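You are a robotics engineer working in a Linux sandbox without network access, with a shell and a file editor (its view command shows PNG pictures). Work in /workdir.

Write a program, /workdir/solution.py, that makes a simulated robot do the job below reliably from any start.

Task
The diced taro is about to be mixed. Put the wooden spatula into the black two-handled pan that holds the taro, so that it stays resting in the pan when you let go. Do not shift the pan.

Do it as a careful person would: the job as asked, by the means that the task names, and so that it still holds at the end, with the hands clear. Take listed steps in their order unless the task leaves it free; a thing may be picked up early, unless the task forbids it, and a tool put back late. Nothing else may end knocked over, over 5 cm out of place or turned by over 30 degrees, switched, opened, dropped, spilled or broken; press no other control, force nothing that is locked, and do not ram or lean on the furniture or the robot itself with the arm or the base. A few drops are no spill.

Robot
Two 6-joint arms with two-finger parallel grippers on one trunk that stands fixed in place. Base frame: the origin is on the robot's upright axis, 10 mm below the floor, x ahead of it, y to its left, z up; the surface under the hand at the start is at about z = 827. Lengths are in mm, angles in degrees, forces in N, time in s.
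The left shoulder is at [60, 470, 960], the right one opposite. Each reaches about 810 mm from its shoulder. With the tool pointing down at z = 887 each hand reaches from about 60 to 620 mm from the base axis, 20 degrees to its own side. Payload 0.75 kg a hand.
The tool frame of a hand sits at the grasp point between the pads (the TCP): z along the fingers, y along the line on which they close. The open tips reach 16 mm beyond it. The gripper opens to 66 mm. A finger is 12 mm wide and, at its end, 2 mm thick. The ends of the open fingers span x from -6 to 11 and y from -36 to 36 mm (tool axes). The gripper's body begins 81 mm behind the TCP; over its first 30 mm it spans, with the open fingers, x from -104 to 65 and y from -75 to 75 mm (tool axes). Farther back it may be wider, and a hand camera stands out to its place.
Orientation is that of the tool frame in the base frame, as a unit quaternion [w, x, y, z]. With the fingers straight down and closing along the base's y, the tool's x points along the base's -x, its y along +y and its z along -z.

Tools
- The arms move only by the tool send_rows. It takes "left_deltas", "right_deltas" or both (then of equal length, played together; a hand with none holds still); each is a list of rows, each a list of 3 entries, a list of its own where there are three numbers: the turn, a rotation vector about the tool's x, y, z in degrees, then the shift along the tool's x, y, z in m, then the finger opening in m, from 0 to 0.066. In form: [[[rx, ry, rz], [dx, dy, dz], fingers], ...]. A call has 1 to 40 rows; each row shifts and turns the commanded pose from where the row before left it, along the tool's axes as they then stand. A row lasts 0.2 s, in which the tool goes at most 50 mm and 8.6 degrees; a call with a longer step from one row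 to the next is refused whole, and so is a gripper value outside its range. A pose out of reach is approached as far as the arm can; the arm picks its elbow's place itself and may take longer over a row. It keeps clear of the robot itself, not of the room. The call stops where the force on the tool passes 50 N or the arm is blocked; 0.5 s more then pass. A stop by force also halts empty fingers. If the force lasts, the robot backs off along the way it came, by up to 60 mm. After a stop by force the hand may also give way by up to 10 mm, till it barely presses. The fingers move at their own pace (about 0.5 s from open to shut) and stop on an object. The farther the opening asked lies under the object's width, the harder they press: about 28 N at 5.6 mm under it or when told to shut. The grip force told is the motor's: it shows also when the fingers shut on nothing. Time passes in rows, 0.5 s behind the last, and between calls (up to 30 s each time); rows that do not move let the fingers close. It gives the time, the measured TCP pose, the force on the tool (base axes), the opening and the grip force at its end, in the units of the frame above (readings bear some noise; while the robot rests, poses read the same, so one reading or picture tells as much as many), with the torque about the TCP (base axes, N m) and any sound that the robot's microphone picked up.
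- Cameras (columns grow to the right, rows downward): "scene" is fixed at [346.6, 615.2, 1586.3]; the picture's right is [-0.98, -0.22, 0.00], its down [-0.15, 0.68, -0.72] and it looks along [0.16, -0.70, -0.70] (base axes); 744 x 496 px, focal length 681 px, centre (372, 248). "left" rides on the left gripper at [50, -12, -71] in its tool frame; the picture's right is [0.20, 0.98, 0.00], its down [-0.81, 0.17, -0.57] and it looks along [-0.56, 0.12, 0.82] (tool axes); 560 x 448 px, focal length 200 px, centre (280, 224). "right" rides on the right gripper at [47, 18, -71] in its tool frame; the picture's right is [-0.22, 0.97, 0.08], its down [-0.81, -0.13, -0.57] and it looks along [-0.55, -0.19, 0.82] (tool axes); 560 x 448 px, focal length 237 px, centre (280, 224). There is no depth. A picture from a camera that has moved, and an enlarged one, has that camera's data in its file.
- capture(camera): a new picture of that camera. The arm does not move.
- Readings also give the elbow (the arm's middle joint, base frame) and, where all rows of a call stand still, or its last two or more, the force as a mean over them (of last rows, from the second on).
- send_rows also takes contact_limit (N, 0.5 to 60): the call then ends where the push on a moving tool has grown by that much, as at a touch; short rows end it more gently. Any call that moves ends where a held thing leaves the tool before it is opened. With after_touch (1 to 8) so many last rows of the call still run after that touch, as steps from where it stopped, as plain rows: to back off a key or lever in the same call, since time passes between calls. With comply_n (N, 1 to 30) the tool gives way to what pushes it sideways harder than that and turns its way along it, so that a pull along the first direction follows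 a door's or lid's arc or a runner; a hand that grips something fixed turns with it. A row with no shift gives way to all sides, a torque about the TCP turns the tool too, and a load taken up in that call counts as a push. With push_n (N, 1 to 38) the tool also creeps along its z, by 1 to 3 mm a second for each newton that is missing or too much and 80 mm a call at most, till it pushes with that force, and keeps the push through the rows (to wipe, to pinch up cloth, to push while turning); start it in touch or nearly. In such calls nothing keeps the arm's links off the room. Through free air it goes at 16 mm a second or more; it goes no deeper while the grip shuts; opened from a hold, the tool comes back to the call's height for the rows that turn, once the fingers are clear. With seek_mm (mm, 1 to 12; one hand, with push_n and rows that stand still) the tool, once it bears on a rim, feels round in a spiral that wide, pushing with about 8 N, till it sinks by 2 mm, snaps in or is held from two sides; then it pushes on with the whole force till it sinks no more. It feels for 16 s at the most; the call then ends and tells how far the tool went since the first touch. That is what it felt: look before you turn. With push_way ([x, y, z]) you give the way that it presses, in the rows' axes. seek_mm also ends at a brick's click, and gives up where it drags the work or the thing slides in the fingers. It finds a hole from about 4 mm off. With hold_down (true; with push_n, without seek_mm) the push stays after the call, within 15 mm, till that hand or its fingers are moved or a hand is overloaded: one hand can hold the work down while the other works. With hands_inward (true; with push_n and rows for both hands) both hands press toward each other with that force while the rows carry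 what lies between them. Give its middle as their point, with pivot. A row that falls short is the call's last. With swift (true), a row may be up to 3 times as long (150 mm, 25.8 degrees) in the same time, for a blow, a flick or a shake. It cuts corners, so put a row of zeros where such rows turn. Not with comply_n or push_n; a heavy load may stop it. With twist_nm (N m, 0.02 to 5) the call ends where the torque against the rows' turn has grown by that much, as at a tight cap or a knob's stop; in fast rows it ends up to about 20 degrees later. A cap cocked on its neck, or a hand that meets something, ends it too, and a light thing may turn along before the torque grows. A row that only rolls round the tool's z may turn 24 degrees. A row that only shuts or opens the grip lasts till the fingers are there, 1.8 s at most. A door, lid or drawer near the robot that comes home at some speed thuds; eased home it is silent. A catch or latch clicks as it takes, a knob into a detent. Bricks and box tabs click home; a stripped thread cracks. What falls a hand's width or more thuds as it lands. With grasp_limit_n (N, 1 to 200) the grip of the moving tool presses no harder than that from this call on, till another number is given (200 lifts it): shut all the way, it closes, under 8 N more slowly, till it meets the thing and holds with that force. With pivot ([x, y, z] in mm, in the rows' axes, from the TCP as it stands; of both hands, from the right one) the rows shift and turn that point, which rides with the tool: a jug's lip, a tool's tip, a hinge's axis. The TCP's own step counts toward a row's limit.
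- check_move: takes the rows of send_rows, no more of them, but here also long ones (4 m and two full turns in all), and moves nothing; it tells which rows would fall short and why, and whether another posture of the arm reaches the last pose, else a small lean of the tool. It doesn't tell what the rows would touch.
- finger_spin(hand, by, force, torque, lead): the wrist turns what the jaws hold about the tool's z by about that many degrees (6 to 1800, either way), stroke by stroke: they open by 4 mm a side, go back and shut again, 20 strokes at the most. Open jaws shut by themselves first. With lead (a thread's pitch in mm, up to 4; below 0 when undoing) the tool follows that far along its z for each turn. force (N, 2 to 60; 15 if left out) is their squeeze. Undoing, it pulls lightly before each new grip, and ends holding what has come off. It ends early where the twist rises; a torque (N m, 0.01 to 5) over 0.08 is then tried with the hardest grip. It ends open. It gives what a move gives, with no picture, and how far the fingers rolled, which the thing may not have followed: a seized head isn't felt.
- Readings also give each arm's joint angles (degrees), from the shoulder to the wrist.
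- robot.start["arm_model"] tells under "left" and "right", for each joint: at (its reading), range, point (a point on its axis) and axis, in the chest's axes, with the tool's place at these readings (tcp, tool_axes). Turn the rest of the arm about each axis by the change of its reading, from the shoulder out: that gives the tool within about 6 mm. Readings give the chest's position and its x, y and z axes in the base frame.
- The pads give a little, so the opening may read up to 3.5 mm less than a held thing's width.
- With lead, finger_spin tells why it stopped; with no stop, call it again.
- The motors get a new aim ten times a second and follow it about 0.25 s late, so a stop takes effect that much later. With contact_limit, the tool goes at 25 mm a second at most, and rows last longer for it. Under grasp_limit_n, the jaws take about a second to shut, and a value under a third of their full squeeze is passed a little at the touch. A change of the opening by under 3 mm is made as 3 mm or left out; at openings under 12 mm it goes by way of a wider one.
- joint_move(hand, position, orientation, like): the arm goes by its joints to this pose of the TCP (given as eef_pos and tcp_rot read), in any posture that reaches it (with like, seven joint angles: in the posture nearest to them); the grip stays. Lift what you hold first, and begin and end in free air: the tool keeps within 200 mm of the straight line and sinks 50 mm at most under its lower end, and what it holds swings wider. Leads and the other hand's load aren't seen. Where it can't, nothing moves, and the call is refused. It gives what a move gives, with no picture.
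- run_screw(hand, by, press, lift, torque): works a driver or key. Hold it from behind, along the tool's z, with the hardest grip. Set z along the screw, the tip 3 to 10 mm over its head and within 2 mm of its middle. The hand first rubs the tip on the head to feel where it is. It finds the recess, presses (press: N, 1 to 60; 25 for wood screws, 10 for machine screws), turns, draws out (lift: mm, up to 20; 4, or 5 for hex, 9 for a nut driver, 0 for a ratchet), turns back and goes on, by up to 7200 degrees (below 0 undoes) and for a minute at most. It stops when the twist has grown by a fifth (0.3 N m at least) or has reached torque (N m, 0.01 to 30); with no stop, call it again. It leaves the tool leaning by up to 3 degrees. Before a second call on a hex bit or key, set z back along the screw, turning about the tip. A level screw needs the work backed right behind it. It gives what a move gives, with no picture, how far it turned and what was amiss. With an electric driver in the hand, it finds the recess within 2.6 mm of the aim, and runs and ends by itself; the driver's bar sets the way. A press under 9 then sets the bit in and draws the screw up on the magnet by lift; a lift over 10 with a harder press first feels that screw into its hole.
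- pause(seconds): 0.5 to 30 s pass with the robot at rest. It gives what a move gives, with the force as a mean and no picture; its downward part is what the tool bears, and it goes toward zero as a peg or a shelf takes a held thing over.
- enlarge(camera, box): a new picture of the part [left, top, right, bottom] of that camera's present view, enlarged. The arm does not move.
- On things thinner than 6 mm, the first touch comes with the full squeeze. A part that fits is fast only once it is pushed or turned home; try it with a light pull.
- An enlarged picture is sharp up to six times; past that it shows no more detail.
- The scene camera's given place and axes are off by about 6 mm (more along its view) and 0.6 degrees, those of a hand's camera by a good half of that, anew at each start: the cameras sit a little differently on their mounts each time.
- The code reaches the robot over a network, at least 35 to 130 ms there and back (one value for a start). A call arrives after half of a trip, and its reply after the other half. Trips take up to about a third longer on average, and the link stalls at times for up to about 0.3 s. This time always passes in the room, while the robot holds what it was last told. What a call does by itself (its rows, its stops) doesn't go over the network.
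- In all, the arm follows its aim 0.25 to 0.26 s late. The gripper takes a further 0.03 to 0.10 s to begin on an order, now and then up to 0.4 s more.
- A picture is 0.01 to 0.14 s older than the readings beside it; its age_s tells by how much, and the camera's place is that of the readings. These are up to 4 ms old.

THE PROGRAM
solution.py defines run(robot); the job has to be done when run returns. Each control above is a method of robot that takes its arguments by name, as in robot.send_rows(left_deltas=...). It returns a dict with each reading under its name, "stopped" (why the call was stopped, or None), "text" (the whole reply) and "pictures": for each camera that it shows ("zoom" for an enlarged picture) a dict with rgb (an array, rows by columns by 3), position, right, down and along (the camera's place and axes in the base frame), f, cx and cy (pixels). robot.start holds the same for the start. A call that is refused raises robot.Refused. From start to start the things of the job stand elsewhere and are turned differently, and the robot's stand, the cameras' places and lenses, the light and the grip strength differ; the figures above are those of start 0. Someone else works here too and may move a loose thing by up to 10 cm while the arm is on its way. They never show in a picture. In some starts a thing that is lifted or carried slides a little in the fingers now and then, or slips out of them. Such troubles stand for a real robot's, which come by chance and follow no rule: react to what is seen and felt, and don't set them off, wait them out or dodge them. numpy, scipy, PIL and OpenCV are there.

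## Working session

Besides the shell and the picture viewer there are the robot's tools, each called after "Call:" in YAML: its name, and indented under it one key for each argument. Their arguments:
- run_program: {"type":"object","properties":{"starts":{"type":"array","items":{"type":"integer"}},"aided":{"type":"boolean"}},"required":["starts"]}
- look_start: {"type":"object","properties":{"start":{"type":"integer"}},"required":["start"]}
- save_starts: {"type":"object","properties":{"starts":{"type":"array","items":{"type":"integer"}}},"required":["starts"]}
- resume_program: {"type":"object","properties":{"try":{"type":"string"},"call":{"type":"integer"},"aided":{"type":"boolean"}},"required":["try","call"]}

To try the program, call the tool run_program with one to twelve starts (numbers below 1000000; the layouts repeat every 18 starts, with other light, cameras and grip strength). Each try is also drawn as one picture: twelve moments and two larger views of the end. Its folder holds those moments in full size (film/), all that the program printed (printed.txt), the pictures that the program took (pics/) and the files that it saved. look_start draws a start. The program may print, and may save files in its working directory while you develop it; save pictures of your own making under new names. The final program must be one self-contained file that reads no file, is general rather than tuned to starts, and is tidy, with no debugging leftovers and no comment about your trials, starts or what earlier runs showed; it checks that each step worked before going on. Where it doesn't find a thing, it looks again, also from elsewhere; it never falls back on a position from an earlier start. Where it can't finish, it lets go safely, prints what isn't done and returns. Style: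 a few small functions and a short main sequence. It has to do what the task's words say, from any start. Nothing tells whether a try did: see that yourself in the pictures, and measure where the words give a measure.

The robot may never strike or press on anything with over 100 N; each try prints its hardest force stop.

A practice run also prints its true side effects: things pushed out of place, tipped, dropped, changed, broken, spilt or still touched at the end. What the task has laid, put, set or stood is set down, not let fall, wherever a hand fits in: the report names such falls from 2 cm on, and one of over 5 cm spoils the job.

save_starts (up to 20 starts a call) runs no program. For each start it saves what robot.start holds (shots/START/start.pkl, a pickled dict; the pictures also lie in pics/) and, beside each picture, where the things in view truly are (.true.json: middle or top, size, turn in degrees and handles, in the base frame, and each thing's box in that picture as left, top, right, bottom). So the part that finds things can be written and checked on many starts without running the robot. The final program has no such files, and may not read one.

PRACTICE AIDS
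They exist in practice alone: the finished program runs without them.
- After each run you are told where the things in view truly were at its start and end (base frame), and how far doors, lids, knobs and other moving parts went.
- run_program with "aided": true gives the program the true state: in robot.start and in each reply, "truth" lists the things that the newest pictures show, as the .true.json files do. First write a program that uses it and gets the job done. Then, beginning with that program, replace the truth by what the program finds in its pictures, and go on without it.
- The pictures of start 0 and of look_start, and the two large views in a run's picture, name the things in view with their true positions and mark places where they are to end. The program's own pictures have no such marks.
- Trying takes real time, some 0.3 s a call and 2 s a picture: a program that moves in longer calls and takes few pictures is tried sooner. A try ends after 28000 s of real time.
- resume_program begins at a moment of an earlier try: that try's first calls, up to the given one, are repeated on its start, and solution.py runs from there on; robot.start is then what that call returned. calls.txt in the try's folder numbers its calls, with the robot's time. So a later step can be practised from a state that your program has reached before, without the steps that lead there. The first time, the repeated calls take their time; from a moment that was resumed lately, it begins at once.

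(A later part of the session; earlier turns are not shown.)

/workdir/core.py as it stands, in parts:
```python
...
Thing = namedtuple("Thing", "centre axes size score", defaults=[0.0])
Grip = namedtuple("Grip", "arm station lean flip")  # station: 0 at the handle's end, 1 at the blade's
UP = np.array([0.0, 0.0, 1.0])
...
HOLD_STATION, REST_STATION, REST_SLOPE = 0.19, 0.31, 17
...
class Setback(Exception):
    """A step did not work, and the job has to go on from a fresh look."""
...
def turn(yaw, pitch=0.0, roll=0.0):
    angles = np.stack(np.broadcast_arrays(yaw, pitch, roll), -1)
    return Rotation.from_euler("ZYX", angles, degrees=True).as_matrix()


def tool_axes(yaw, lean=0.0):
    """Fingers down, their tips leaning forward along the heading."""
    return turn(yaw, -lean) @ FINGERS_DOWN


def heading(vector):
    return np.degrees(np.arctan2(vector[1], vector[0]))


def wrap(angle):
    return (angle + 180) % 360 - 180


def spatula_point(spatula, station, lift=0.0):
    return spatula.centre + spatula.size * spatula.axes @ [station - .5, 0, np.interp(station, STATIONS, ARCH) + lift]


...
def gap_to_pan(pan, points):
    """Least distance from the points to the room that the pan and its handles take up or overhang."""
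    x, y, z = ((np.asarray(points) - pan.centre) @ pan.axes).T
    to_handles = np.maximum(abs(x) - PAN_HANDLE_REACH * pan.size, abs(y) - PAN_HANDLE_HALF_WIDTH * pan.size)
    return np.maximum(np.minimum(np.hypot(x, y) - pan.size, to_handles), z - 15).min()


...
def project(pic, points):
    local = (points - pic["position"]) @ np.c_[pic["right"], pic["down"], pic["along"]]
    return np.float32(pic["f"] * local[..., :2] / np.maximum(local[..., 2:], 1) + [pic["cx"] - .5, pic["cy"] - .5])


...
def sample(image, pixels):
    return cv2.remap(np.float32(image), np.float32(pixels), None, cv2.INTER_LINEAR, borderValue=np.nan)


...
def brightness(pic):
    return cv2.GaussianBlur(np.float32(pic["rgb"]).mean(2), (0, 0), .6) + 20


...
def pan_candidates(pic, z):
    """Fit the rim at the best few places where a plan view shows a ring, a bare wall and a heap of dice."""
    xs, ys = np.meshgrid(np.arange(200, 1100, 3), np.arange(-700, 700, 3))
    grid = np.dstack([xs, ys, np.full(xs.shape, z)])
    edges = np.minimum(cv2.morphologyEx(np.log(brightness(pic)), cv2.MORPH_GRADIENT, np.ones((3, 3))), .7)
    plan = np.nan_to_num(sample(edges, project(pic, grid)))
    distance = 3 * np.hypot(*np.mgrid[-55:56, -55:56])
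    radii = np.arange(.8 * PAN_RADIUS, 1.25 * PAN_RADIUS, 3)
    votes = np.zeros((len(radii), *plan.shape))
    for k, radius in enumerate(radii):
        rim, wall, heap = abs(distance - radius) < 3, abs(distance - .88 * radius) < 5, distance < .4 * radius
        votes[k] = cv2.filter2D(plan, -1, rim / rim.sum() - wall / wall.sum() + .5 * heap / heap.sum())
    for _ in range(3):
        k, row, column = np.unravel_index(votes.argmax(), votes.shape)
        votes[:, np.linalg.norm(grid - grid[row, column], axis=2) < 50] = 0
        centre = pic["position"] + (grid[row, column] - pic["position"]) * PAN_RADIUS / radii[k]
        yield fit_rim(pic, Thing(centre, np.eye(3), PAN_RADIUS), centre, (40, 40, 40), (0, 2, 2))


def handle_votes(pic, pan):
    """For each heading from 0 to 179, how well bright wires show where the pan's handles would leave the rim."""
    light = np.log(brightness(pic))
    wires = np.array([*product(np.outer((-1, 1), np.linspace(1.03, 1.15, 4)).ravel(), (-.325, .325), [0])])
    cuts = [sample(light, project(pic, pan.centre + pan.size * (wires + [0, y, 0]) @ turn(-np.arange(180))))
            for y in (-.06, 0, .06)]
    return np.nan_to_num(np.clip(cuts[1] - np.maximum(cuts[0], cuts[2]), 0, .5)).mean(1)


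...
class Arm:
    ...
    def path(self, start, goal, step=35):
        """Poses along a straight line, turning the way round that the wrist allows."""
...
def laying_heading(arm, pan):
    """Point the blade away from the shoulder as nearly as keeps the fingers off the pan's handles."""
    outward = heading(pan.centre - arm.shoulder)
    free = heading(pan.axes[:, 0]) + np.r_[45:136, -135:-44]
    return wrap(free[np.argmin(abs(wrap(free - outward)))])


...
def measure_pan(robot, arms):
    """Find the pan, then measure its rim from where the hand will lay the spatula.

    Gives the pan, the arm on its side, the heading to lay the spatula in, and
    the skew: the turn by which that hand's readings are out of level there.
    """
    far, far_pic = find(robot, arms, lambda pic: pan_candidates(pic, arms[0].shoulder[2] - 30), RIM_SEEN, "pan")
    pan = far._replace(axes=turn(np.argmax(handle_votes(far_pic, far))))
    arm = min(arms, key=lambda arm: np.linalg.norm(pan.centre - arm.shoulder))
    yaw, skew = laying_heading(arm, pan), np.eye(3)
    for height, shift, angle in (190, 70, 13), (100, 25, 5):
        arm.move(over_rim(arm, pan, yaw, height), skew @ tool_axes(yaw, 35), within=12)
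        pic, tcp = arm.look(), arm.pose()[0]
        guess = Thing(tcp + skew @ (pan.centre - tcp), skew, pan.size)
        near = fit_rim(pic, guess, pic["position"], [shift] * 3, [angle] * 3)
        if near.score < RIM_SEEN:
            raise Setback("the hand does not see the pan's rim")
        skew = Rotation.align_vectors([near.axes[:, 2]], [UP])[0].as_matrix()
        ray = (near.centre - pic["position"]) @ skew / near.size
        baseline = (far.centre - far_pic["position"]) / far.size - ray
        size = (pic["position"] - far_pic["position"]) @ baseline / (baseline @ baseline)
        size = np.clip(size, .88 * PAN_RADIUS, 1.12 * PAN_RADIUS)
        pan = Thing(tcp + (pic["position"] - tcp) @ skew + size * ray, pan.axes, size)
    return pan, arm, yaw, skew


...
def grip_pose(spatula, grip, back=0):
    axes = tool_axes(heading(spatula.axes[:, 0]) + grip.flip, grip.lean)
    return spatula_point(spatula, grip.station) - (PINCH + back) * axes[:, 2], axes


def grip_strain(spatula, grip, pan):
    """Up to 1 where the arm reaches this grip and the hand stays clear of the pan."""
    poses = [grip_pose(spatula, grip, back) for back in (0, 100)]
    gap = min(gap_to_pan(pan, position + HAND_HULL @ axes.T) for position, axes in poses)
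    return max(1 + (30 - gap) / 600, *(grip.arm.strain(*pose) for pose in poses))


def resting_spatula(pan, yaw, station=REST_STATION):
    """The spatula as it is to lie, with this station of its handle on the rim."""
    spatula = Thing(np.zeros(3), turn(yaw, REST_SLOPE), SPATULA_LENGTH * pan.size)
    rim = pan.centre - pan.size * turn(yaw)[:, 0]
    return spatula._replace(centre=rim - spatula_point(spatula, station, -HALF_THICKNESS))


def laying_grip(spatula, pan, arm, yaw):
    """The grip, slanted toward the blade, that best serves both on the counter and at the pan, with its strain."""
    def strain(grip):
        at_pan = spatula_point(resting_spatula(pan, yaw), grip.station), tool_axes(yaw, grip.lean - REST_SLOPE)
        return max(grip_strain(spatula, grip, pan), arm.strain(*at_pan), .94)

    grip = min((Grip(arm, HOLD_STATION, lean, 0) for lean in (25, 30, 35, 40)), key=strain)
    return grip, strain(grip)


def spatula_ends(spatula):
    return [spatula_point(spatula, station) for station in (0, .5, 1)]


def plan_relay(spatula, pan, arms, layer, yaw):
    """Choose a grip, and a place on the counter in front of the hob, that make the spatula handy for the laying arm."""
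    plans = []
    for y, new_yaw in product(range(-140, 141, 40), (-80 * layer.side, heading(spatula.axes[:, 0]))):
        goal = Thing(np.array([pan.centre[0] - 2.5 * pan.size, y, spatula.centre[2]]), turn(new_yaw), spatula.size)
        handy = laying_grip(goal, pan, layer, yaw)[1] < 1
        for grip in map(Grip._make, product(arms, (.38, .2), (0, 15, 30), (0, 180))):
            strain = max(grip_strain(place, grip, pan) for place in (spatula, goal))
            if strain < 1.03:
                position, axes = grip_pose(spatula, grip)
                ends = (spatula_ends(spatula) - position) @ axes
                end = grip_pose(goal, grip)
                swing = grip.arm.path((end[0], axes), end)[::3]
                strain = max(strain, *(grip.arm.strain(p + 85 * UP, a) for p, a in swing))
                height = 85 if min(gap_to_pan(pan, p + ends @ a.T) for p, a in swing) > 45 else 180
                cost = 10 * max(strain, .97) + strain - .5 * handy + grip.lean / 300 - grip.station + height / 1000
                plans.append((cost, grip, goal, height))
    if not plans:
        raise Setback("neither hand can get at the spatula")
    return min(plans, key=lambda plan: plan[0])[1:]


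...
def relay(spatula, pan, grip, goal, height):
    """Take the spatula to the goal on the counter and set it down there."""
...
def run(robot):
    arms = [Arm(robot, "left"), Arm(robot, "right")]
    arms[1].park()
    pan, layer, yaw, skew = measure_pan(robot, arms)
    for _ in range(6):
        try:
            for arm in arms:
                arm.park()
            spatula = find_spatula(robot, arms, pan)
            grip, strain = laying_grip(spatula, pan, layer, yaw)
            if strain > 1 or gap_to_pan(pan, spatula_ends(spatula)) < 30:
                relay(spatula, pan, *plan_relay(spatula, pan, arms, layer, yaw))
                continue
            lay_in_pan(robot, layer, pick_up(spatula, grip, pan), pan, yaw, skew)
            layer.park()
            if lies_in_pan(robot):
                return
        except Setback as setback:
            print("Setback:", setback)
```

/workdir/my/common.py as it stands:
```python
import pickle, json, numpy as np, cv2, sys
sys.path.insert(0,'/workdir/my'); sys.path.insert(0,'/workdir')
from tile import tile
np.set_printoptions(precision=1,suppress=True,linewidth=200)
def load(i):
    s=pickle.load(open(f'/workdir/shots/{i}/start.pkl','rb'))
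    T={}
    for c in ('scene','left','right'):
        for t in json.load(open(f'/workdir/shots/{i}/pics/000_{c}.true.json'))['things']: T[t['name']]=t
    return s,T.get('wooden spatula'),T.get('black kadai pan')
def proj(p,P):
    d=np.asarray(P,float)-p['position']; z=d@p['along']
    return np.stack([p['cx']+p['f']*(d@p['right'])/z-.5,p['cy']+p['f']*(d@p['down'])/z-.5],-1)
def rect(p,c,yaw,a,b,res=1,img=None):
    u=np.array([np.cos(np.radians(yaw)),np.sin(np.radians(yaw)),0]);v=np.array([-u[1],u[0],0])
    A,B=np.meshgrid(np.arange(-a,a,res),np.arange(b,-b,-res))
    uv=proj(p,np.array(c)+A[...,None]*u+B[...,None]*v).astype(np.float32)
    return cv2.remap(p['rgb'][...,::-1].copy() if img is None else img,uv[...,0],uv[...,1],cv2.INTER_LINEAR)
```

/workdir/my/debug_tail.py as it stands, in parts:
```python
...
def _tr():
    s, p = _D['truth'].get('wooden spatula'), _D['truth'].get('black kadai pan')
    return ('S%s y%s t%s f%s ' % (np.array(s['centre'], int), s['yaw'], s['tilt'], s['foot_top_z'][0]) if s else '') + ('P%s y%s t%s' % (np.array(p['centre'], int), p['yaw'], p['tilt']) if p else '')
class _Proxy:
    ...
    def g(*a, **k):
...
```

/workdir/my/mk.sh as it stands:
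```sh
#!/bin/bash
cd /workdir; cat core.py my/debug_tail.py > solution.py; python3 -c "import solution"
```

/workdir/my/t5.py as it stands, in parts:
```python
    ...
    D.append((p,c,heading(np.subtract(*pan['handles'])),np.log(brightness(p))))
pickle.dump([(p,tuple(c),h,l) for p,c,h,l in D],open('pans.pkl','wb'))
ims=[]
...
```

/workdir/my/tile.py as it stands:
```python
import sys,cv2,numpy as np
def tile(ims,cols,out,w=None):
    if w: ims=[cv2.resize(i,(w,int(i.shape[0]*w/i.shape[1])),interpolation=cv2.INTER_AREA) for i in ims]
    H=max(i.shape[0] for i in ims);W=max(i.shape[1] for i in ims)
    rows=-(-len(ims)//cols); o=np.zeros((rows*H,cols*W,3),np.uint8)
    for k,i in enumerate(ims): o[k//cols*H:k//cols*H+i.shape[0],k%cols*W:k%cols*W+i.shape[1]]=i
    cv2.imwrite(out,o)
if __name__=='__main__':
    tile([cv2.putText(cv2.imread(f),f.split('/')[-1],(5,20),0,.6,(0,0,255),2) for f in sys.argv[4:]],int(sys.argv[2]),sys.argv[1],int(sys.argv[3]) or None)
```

View /workdir/my/a.png

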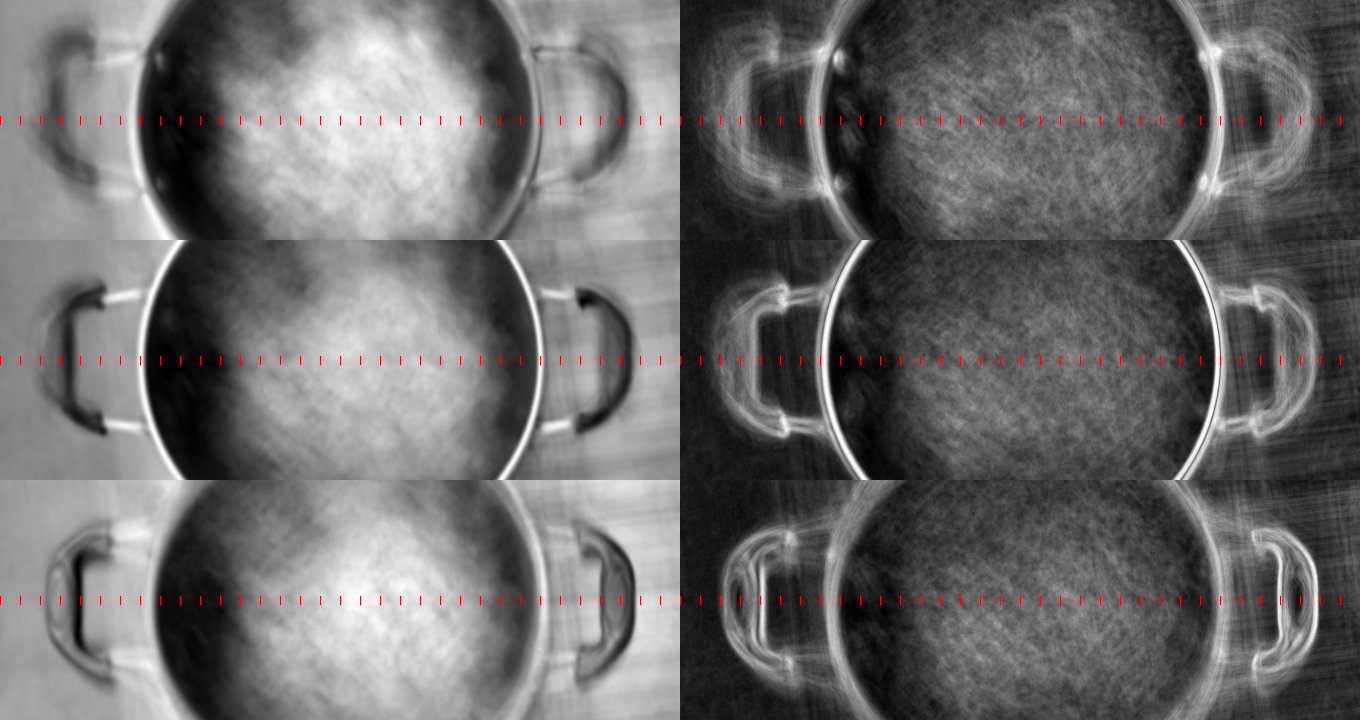

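```bash
cd /workdir && cat > my/ed.py <<'EOF'
import re
def replace_def(name,new,path='/workdir/core.py'):
    s=open(path).read()
    m=re.search(r'^( *)def %s\(.*?(?=^\1\S|^\S|\Z)'%name,s,re.S|re.M)
    body=m.group(0); tail=body[len(body.rstrip('\n')):]
    s=s[:m.start()]+(new.strip('\n')+tail if new else '')+s[m.end():]
    open(path,'w').write(s)
def sub(a,b,path='/workdir/core.py'):
    s=open(path).read(); assert s.count(a)==1,(s.count(a),a); open(path,'w').write(s.replace(a,b))
EOF
cd my && python3 - <<'EOF'
from ed import *
replace_def('handle_votes','''
def handles_heading(pic, pan):
    """Each of the pan's handles is a pair of bright wires that run from the rim into a dark grip."""
    light = np.log(brightness(pic))

    def around(points):
        mirrored = np.vstack([np.multiply(points, [x, y, 1]) for x, y in product((-1, 1), repeat=2)])
        seen = sample(light, project(pic, pan.centre + pan.size * mirrored @ turn(-np.arange(180))))
        return seen.reshape(180, 4, -1)

    wire, left, right = (around(np.linspace([1.03, .34 + y, -.01], [1.14, .32 + y, .02], 4)) for y in (0, -.05, .05))
    grip = around([[1.22, .31, .04], [1.27, .29, .05], [1.33, .22, .06], [1.35, .12, .06], [1.34, .02, .06]])
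    votes = np.clip(wire - np.maximum(left, right), 0, .4) + np.clip(wire - grip.max(2, keepdims=True), -.2, .5)
    return np.nan_to_num(votes).mean((1, 2)).argmax()
''')
sub("turn(np.argmax(handle_votes(far_pic, far)))","turn(handles_heading(far_pic, far))")
sub("np.r_[45:136, -135:-44]","np.r_[40:141, -140:-39]")
replace_def('laying_grip','''
def laying_grip(arm, pan, yaw):
    """The grip near the handle's end, slanted toward the blade as far as the reach to the pan calls for."""
    position = spatula_point(resting_spatula(pan, yaw), HOLD_STATION)
    lean = min(range(25, 46, 3), key=lambda lean: max(.97, arm.strain(position, tool_axes(yaw, lean - REST_SLOPE))))
    return Grip(arm, HOLD_STATION, lean, 0)
''')
replace_def('plan_relay','''
def is_handy(spatula, grip, pan, strain=1.0):
    return grip_strain(spatula, grip, pan) < strain and gap_to_pan(pan, spatula_ends(spatula)) > 30


def plan_relay(spatula, pan, arms, final_grip):
    """Choose a grip, a place on the counter in front of the hob that suits the final grip, and a height to carry at."""
    plans = []
    for y, yaw in product(range(-140, 141, 40), (-80 * final_grip.arm.side, heading(spatula.axes[:, 0]))):
        goal = Thing(np.array([pan.centre[0] - 2.5 * pan.size, y, spatula.centre[2]]), turn(yaw), spatula.size)
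        handy = is_handy(goal, final_grip, pan, .97)
        for grip in map(Grip._make, product(arms, (.38, .2), (0, 15, 30), (0, 180))):
            strain = max(grip_strain(place, grip, pan) for place in (spatula, goal))
            if strain < 1.03:
                position, axes = grip_pose(spatula, grip)
                ends = (spatula_ends(spatula) - position) @ axes
                end = grip_pose(goal, grip)
                swing = grip.arm.path((end[0], axes), end)[::3]
                height = 85 if min(gap_to_pan(pan, p + ends @ a.T) for p, a in swing) > 45 else 180
                strain = max(strain, *(grip.arm.strain(p + height * UP, a) for p, a in swing))
                cost = 10 * max(strain, .95) - .8 * handy + grip.lean / 300 - grip.station + (height + abs(y)) / 2000
                plans.append((cost, grip, goal, height))
    if not plans:
        raise Setback("neither hand can get at the spatula")
    return min(plans, key=lambda plan: plan[0])[1:]
''')
sub('''            grip, strain = laying_grip(spatula, pan, layer, yaw)
            if strain > 1 or gap_to_pan(pan, spatula_ends(spatula)) < 30:
                relay(spatula, pan, *plan_relay(spatula, pan, arms, layer, yaw))
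''','''            grip = laying_grip(layer, pan, yaw)
            if not is_handy(spatula, grip, pan):
                relay(spatula, pan, *plan_relay(spatula, pan, arms, grip))
''')
EOF
cat > t4.py <<'EOF'
from common import *
import core
from core import *
import time,inspect
exec(inspect.getsource(handles_heading).replace('.argmax()','').replace('handles_heading','hv'))
class R: pass
for i,(p,c,h,l) in enumerate(pickle.load(open('pans.pkl','rb'))):
    s,sp,pan=load(i); c=Thing(*c)
    v=hv(p,c); k=np.argmax(v)
    far=abs(wrap(2*(np.arange(180)-h)))/2>12
    out=f'{i} handle err {wrap(2*(k-h))/2:.0f} {v[~far].max():.2f}/{v[far].max():.2f}'
    if i<18:
        r=R(); r.start=s; arms=[Arm(r,'left'),Arm(r,'right')]
        P=Thing(np.r_[pan['centre'][:2],pan['foot_top_z'][1]-15],turn(h),pan['size'][0]*.492); S=Thing(np.array(sp['centre']),turn(sp['yaw']),sp['size'][0])
        yaw=laying_heading(arms[0],P); fg=laying_grip(arms[0],P,yaw)
        out+=f' yaw {yaw:.0f} lean {fg.lean} strain {grip_strain(S,fg,P):.2f}'
        if not is_handy(S,fg,P):
            t=time.time();g,goal,hh=plan_relay(S,P,arms,fg); out+=f' RELAY {g.arm.name} {g[1:]} {goal.centre} {heading(goal.axes[:,0]):.0f} h{hh} {grip_strain(S,g,P):.2f} {grip_strain(goal,g,P):.2f} then {grip_strain(goal,fg,P):.2f}'
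        print(out)
    elif v[~far].max()<2*v[far].max(): print(out)
EOF
python3 t4.py; ./mk.sh
```

```text
0 handle err 0 0.57/0.13 yaw -41 lean 25 strain 1.52 RELAY right (0.38, 0, 180) [ 380.2 -100.   835. ] -80 h85 0.90 0.94 then 0.93
1 handle err 0 0.74/0.25 yaw -46 lean 25 strain 1.33 RELAY right (0.38, 0, 0) [ 347.4 -100.   849. ] -80 h85 0.93 0.92 then 0.93
2 handle err 1 0.76/0.25 yaw -51 lean 34 strain 1.18 RELAY left (0.38, 0, 0) [398.6 100.  849. ] -80 h180 0.97 0.97 then 0.95
3 handle err 0 0.66/0.24 yaw -43 lean 25 strain 0.95
4 handle err -0 0.74/0.22 yaw -41 lean 25 strain 1.47 RELAY right (0.38, 30, 180) [381.8 -20.  840. ] -80 h85 0.89 0.94 then 0.92
5 handle err 0 0.70/0.19 yaw -46 lean 25 strain 1.52 RELAY right (0.38, 0, 180) [ 349.3 -100.   839. ] -80 h85 0.82 0.94 then 0.94
6 handle err -2 0.60/0.27 yaw -53 lean 34 strain 1.08 RELAY left (0.38, 0, 0) [410.9  60.  813. ] -80 h85 0.97 0.95 then 0.96
7 handle err -1 0.81/0.16 yaw -48 lean 37 strain 1.26 RELAY left (0.38, 0, 0) [412.8 140.  838. ] -80 h180 0.95 0.95 then 0.93
8 handle err 1 0.70/0.04 yaw -46 lean 25 strain 1.35 RELAY right (0.38, 0, 0) [ 324.8 -140.   845. ] -80 h180 0.83 0.87 then 0.93
9 handle err -0 0.83/0.22 yaw -54 lean 40 strain 1.07 RELAY left (0.38, 0, 0) [413.3  60.  834. ] -80 h85 0.92 0.94 then 0.96
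10 handle err -0 0.43/0.23 yaw -54 lean 43 strain 1.07 RELAY right (0.38, 15, 180) [ 425.7 -100.   823. ] -80 h85 0.90 0.90 then 0.94
11 handle err 1 0.78/0.14 yaw -54 lean 43 strain 0.88
12 handle err 0 0.74/0.05 yaw -51 lean 40 strain 1.46 RELAY right (0.38, 0, 0) [ 397.9 -140.   816. ] -80 h180 0.87 0.90 then 0.94
13 handle err -1 0.49/0.24 yaw -53 lean 43 strain 1.50 RELAY right (0.2, 30, 0) [430. -20. 836.] 94 h85 0.92 0.80 then 1.53
14 handle err -0 0.71/0.14 yaw -51 lean 37 strain 1.62 RELAY right (0.38, 0, 0) [ 383.4 -140.   849. ] -80 h85 0.94 0.90 then 0.93
15 handle err 0 0.78/0.14 yaw -45 lean 28 strain 1.00
16 handle err 1 0.65/0.22 yaw -53 lean 40 strain 1.00 RELAY right (0.38, 15, 180) [ 393.9 -100.   824. ] -80 h85 0.95 0.93 then 0.95
17 handle err -1 0.68/0.20 yaw -50 lean 37 strain 1.36 RELAY right (0.38, 0, 0) [ 393.7 -140.   829. ] -80 h85 0.89 0.90 then 0.94
23 handle err -0 0.59/0.30
29 handle err -0 0.43/0.24
```

Call:
run_program:
  starts: [3,0,23]
  aided: true

```text
start 3: the program ran to its end; ended at 105 s after 113 calls; force stops 0; side effects: none; picture: runs/009_start3/film.png
truly, at the start (base frame, mm): wooden spatula middle [363.0, 23.0, 820.0], turned -51.0 degrees; black kadai pan middle [638.0, 189.0, 887.0], turned -86.0 degrees; front right burner knob middle [501.0, 271.0, 827.0], turned to 0.0 degrees (shut 0.0, open 180.0); steel cup of turmeric middle [556.0, -138.0, 829.0], turned -121.0 degrees; back right burner knob middle [496.0, 350.0, 827.0], turned to 0.0 degrees (shut 0.0, open 180.0); middle burner knob middle [490.0, 429.0, 827.0], turned to 0.0 degrees (shut 0.0, open 180.0)
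truly, at the end (base frame, mm): wooden spatula middle [442.0, 324.0, 876.0], turned -29.0 degrees; black kadai pan middle [638.0, 189.0, 887.0], turned -86.0 degrees; front right burner knob middle [501.0, 271.0, 827.0], turned to 0.0 degrees (shut 0.0, open 180.0); back right burner knob middle [496.0, 350.0, 827.0], turned to 0.0 degrees (shut 0.0, open 180.0)
truly, parts that move: front right burner knob turns from 0 (shut) to 180 (open) degrees: 0 at the start, 0 to 0 on the way, 0 at the end; back right burner knob turns from 0 (shut) to 180 (open) degrees: 0 at the start, 0 to 0 on the way, 0 at the end; middle burner knob turns from 0 (shut) to 180 (open) degrees: 0 at the start, 0 to 0 on the way, 0 at the end; top drawer slides from 0 (shut) to 443 (open) mm: 0 at the start, 0 to 0 on the way, 0 at the end; second drawer slides from 0 (shut) to 443 (open) mm: 0 at the start, 0 to 0 on the way, 0 at the end
Setback: the spatula slipped out of the fingers

start 0: the program ran to its end; ended at 138 s after 135 calls; force stops 0; side effects: none; picture: runs/009_start0/film.png
truly, at the start (base frame, mm): wooden spatula middle [409.0, -100.0, 835.0], turned 93.0 degrees; black kadai pan middle [684.0, 141.0, 902.0], turned -84.0 degrees; front right burner knob middle [544.0, 217.0, 841.0], turned to 0.0 degrees (shut 0.0, open 180.0); back right burner knob middle [536.0, 296.0, 841.0], turned to 0.0 degrees (shut 0.0, open 180.0)
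truly, at the end (base frame, mm): wooden spatula middle [636.0, 188.0, 921.0], turned -46.0 degrees; black kadai pan middle [684.0, 141.0, 902.0], turned -84.0 degrees
truly, parts that move: front right burner knob turns from 0 (shut) to 180 (open) degrees: 0 at the start, 0 to 0 on the way, 0 at the end; back right burner knob turns from 0 (shut) to 180 (open) degrees: 0 at the start, 0 to 0 on the way, 0 at the end; top drawer slides from 0 (shut) to 444 (open) mm: 0 at the start, 0 to 0 on the way, 0 at the end; second drawer slides from 0 (shut) to 444 (open) mm: 0 at the start, 0 to 0 on the way, 0 at the end; middle burner knob turns from 0 (shut) to 180 (open) degrees: 0 at the start, 0 to 0 on the way, 0 at the end

start 23: the program ran to its end; ended at 126 s after 128 calls; force stops 0; side effects: none; picture: runs/009_start23/film.png
truly, at the start (base frame, mm): wooden spatula middle [336.0, -138.0, 839.0], turned 146.0 degrees; black kadai pan middle [658.0, 124.0, 908.0], turned -89.0 degrees; front right burner knob middle [524.0, 215.0, 847.0], turned to 0.0 degrees (shut 0.0, open 180.0); back right burner knob middle [523.0, 296.0, 847.0], turned to 0.0 degrees (shut 0.0, open 180.0); steel cup of turmeric middle [571.0, -209.0, 849.0], turned -136.0 degrees
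truly, at the end (base frame, mm): wooden spatula middle [608.0, 191.0, 929.0], turned -47.0 degrees; black kadai pan middle [658.0, 124.0, 908.0], turned -89.0 degrees; back right burner knob middle [523.0, 296.0, 847.0], turned to 0.0 degrees (shut 0.0, open 180.0); front right burner knob middle [524.0, 215.0, 847.0], turned to 0.0 degrees (shut 0.0, open 180.0); middle burner knob middle [522.0, 377.0, 847.0], turned to 0.0 degrees (shut 0.0, open 180.0)
truly, parts that move: front right burner knob turns from 0 (shut) to 180 (open) degrees: 0 at the start, 0 to 0 on the way, 0 at the end; back right burner knob turns from 0 (shut) to 180 (open) degrees: 0 at the start, 0 to 0 on the way, 0 at the end; middle burner knob turns from 0 (shut) to 180 (open) degrees: 0 at the start, 0 to 0 on the way, 0 at the end; top drawer slides from 0 (shut) to 451 (open) mm: 0 at the start, 0 to 0 on the way, 0 at the end; second drawer slides from 0 (shut) to 451 (open) mm: 0 at the start, 0 to 0 on the way, 0 at the end; back left burner knob turns from 0 (shut) to 180 (open) degrees: 0 at the start, 0 to 0 on the way, 0 at the end
```

```bash
cd /workdir; grep -v "  \. " runs/009_start3/log.txt | grep -v "^.\{7\}   fit_sp" | cut -c1-190; echo; awk '$1>70' runs/009_start3/log.txt | grep " \. " | cut -c1-130 | awk 'NR<200' | tail -42
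```

```text
   2.3    fit_rim <[637.5 186.4 910. ] ypr[-0.   0.2  0.2] L122 s0.58>
   2.3    fit_rim <[ 214.6 -255.7  912.5] ypr[ 0.   0.2 -0. ] L122 s0.03>
   2.3    fit_rim <[824.5  60.9 818.2] ypr[ 0.  -0.1 -0.7] L122 s0.05>
   6.1    fit_rim <[635.7 197.  918.8] ypr[0.7 0.2 0. ] L122 s0.70>
   7.8    fit_rim <[630.8 200.5 921.5] ypr[-1.6  0.3  0.2] L119 s0.67>
   7.8 measure_pan -> (<[631.4 200.  922.2] ypr[177.   0.   0.] L119 s0.00>, left, -43.00, rv[0.2 0.3 0. ]) | S[363  23 820] y-51.0 t0 f812.0 P[638 189 887] y-86.0 t0 cpu1.8
  11.8 find_spatula -> <[366.6  37.7 825.1] ypr[-51.3   0.    0. ] L281 s0.55> | S[363  23 820] y-51.0 t0 f812.0 P[638 189 887] y-86.0 t0 cpu0.2
  17.8 approach -> <[357.5  33.9 826.5] ypr[-50.9   0.3   1.6] L281 s0.68> | S[363  23 820] y-51.0 t0 f812.0 P[638 189 887] y-86.0 t0 cpu0.9
  39.9 pick_up RAISED the spatula slipped out of the fingers
  43.7 find_spatula -> <[362.   45.9 825.1] ypr[-51.5   0.    0. ] L281 s0.56> | S[359  30 820] y-52.0 t0 f812.0 P[638 189 887] y-86.0 t0 cpu0.2
  49.4 approach -> <[354.6  41.  827.1] ypr[-52.   -0.1   1. ] L281 s0.69> | S[359  30 820] y-52.0 t0 f812.0 P[638 189 887] y-86.0 t0 cpu0.9
  69.9 see_held -> <[-113.3   11.6   75.8] ypr[178.3 -29.2 179.9] L281 s0.00> | S[355  40 831] y-53.0 t4 f812.0 P[638 189 887] y-86.0 t0 cpu0.1
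  69.9 pick_up -> <[-113.3   11.6   75.8] ypr[178.3 -29.2 179.9] L281 s0.00> | S[355  40 831] y-53.0 t4 f812.0 P[638 189 887] y-86.0 t0 cpu1.0
  74.1 see_held -> <[-117.    16.4  100.2] ypr[176.3 -35.9 179.9] L281 s0.00> | S[ 582  238 1013] y-45.0 t4 f996.0 P[638 189 887] y-86.0 t0 cpu0.1
  76.9 see_held -> <[-121.8   17.5  104.9] ypr[175.5 -35.2 176.7] L281 s0.00> | S[531 275 980] y-47.0 t16 f934.0 P[638 189 887] y-86.0 t0 cpu0.1
  97.4 see_held -> <[-120.5   17.2   98.2] ypr[175.1 -34.7 176.8] L281 s0.00> | S[528 277 925] y-47.0 t14 f882.0 P[638 189 887] y-86.0 t0 cpu0.1
 101.6 lay_in_pan -> None | S[442 324 876] y-29.0 t24 f810.0 P[638 189 887] y-86.0 t0 cpu0.4
 104.9 lies_in_pan -> True | S[442 324 876] y-29.0 t24 f810.0 P[638 189 887] y-86.0 t0 cpu0.0

  71.7    . l 5 [ 296.9  114.1 1020.5] F [ 1.2 -0.5 -8.8] w 20.9 j [ -1 102  -2  55   6] S[ 354   40 1000] y-53.0 t4 f981.0 P[638 
  74.1    . l 9 [ 514.4  305.4 1033.3] F [-15.1   3.3  -6. ] w 21.3 j [  7  90  18  56 -37] S[ 582  238 1013] y-45.0 t4 f995.0 P[6
  75.9    . l 5 [ 477.1  337.1 1008.6] F [16.1 -4.8  1.3] w 21.3 j [  5  95  10  64 -36] S[538 273 969] y-47.0 t16 f922.0 P[638 18
  76.9    . l 2 [ 470.   339.9 1020. ] F [15.5 -3.5  0.6] w 21.3 j [  3  95   9  65 -36] S[531 275 980] y-47.0 t16 f934.0 P[638 18
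  78.3    . l 3 [465.2 342.1 992.8] F [16.7 -2.8  1.9] w 21.3 j [  3 101   6  59 -36] S[526 278 952] y-47.0 t17 f901.0 P[638 189 8
  79.1    . l 1 [465.  342.4 991. ] F [15.6 -3.3  2.5] w 21.3 j [  3 101   6  58 -37] S[526 278 950] y-47.0 t17 f899.0 P[638 189 8
  79.9    . l 1 [464.7 342.6 989.4] F [14.1 -2.9  1.9] w 21.3 j [  3 101   6  58 -37] S[525 279 948] y-47.0 t17 f898.0 P[638 189 8
  80.7    . l 1 [464.8 342.5 987.5] F [13.4 -2.9  2.1] w 21.3 j [  3 102   6  57 -37] S[525 279 947] y-47.0 t17 f896.0 P[638 189 8
  81.5    . l 1 [464.2 342.3 986.1] F [14.1 -2.6  1.9] w 21.3 j [  3 102   6  57 -37] S[525 278 945] y-47.0 t17 f895.0 P[638 189 8
  82.3    . l 1 [464.7 342.2 985.9] F [13.  -2.   2.6] w 21.3 j [  3 102   6  57 -37] S[526 278 945] y-47.0 t17 f895.0 P[638 189 8
  83.1    . l 1 [464.7 342.1 984.6] F [11.8 -2.8  2.9] w 21.3 j [  3 102   6  56 -37] S[526 278 944] y-47.0 t17 f894.0 P[638 189 8
  83.9    . l 1 [464.1 342.6 982.6] F [11.  -2.9  1.8] w 21.3 j [  3 103   6  56 -37] S[525 278 942] y-47.0 t17 f892.0 P[638 189 8
  84.7    . l 1 [464.4 342.3 981.9] F [ 9.2 -2.9  4.3] w 21.3 j [  3 103   6  55 -37] S[526 278 941] y-47.0 t17 f891.0 P[638 189 8
  85.5    . l 1 [463.9 342.5 979.8] F [ 9.9 -2.5  2.5] w 21.3 j [  3 103   7  55 -37] S[525 278 939] y-47.0 t17 f889.0 P[638 189 8
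  86.2    . l 1 [464.2 342.5 978.9] F [ 8.1 -2.   5.1] w 21.3 j [  3 104   7  55 -37] S[525 278 939] y-47.0 t17 f889.0 P[638 189 8
  87.0    . l 1 [464.2 342.5 977.5] F [ 7.9 -1.6  4.4] w 21.3 j [  3 104   7  54 -37] S[525 278 938] y-47.0 t17 f888.0 P[638 189 8
  87.8    . l 1 [464.2 342.3 977.1] F [ 6.6 -1.5  4.2] w 21.3 j [  3 104   7  54 -37] S[526 278 937] y-47.0 t17 f888.0 P[638 189 8
  88.6    . l 1 [464.7 342.3 976. ] F [ 5.1 -1.6  5.3] w 21.3 j [  3 104   7  54 -37] S[526 278 936] y-47.0 t17 f887.0 P[638 189 8
  89.4    . l 1 [463.8 342.4 973.7] F [ 5.9 -1.4  4. ] w 21.3 j [  3 105   7  53 -37] S[525 278 934] y-47.0 t17 f885.0 P[638 189 8
  90.2    . l 1 [464.2 342.2 973.8] F [ 2.4 -0.1  4.1] w 21.3 j [  3 105   7  53 -37] S[526 278 934] y-47.0 t17 f885.0 P[638 189 8
  91.0    . l 1 [464.1 342.3 972.6] F [ 2.7 -0.7  4.9] w 21.3 j [  3 105   7  53 -37] S[526 278 933] y-47.0 t17 f884.0 P[638 189 8
  91.8    . l 1 [464.1 342.2 971.4] F [ 2.7 -1.   6.2] w 21.3 j [  3 105   7  52 -37] S[526 278 932] y-47.0 t17 f884.0 P[638 189 8
  92.6    . l 1 [464.2 342.3 969.9] F [ 2.2 -0.1  6.4] w 21.3 j [  3 106   7  52 -37] S[526 278 931] y-47.0 t17 f882.0 P[638 189 8
  93.4    . l 1 [464.3 342.4 968.3] F [1.9 0.7 6. ] w 21.3 j [  3 106   7  52 -38] S[526 278 929] y-47.0 t17 f881.0 P[638 189 887]
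  94.2    . l 1 [464.4 342.  965.8] F [1.7 0.3 6.1] w 21.3 j [  3 106   7  51 -38] S[526 278 927] y-47.0 t17 f878.0 P[638 189 887]
  95.0    . l 1 [464.9 341.9 965.1] F [ 1.4 -0.4  7.2] w 21.3 j [  3 106   7  51 -38] S[527 278 926] y-47.0 t16 f878.0 P[638 189 8
  95.8    . l 1 [464.9 341.8 962.8] F [2.  0.5 6.9] w 21.3 j [  3 107   7  50 -38] S[527 277 926] y-47.0 t15 f880.0 P[638 189 887]
  96.6    . l 1 [464.9 342.2 961.2] F [1.7 0.4 7. ] w 21.3 j [  3 107   7  50 -38] S[528 277 925] y-47.0 t15 f881.0 P[638 189 887]
  97.4    . l 1 [464.9 342.  960.2] F [2.8 0.4 8. ] w 21.3 j [  3 107   7  50 -38] S[528 277 925] y-47.0 t14 f882.0 P[638 189 887]
  99.6    . l 2 [464.8 342.2 959.7] F [-3.7  0.8 -3.2] w 38.0 j [  3 107   7  50 -38] S[442 324 876] y-29.0 t24 f810.0 P[638 189 8
 101.6    . l 7 [ 449.2  348.9 1017.7] F [ 0.5 -1.9 -8.5] w 38.0 j [ -1 101   6  63 -37] S[442 324 876] y-29.0 t24 f810.0 P[638 18
 102.7    . l 2 [ 425.   355.8 1070.8] F [ 0.7 -1.4 -8.3] w 38.0 j [ -6  97   6  72 -36] S[442 324 876] y-29.0 t24 f810.0 P[638 18
 104.9    . l 8 [ 182.1  270.2 1131.6] F [ 0.1  0.4 -8.5] w 66.1 j [-21  98  -1 103  15] S[442 324 876] y-29.0 t24 f810.0 P[638 18
```

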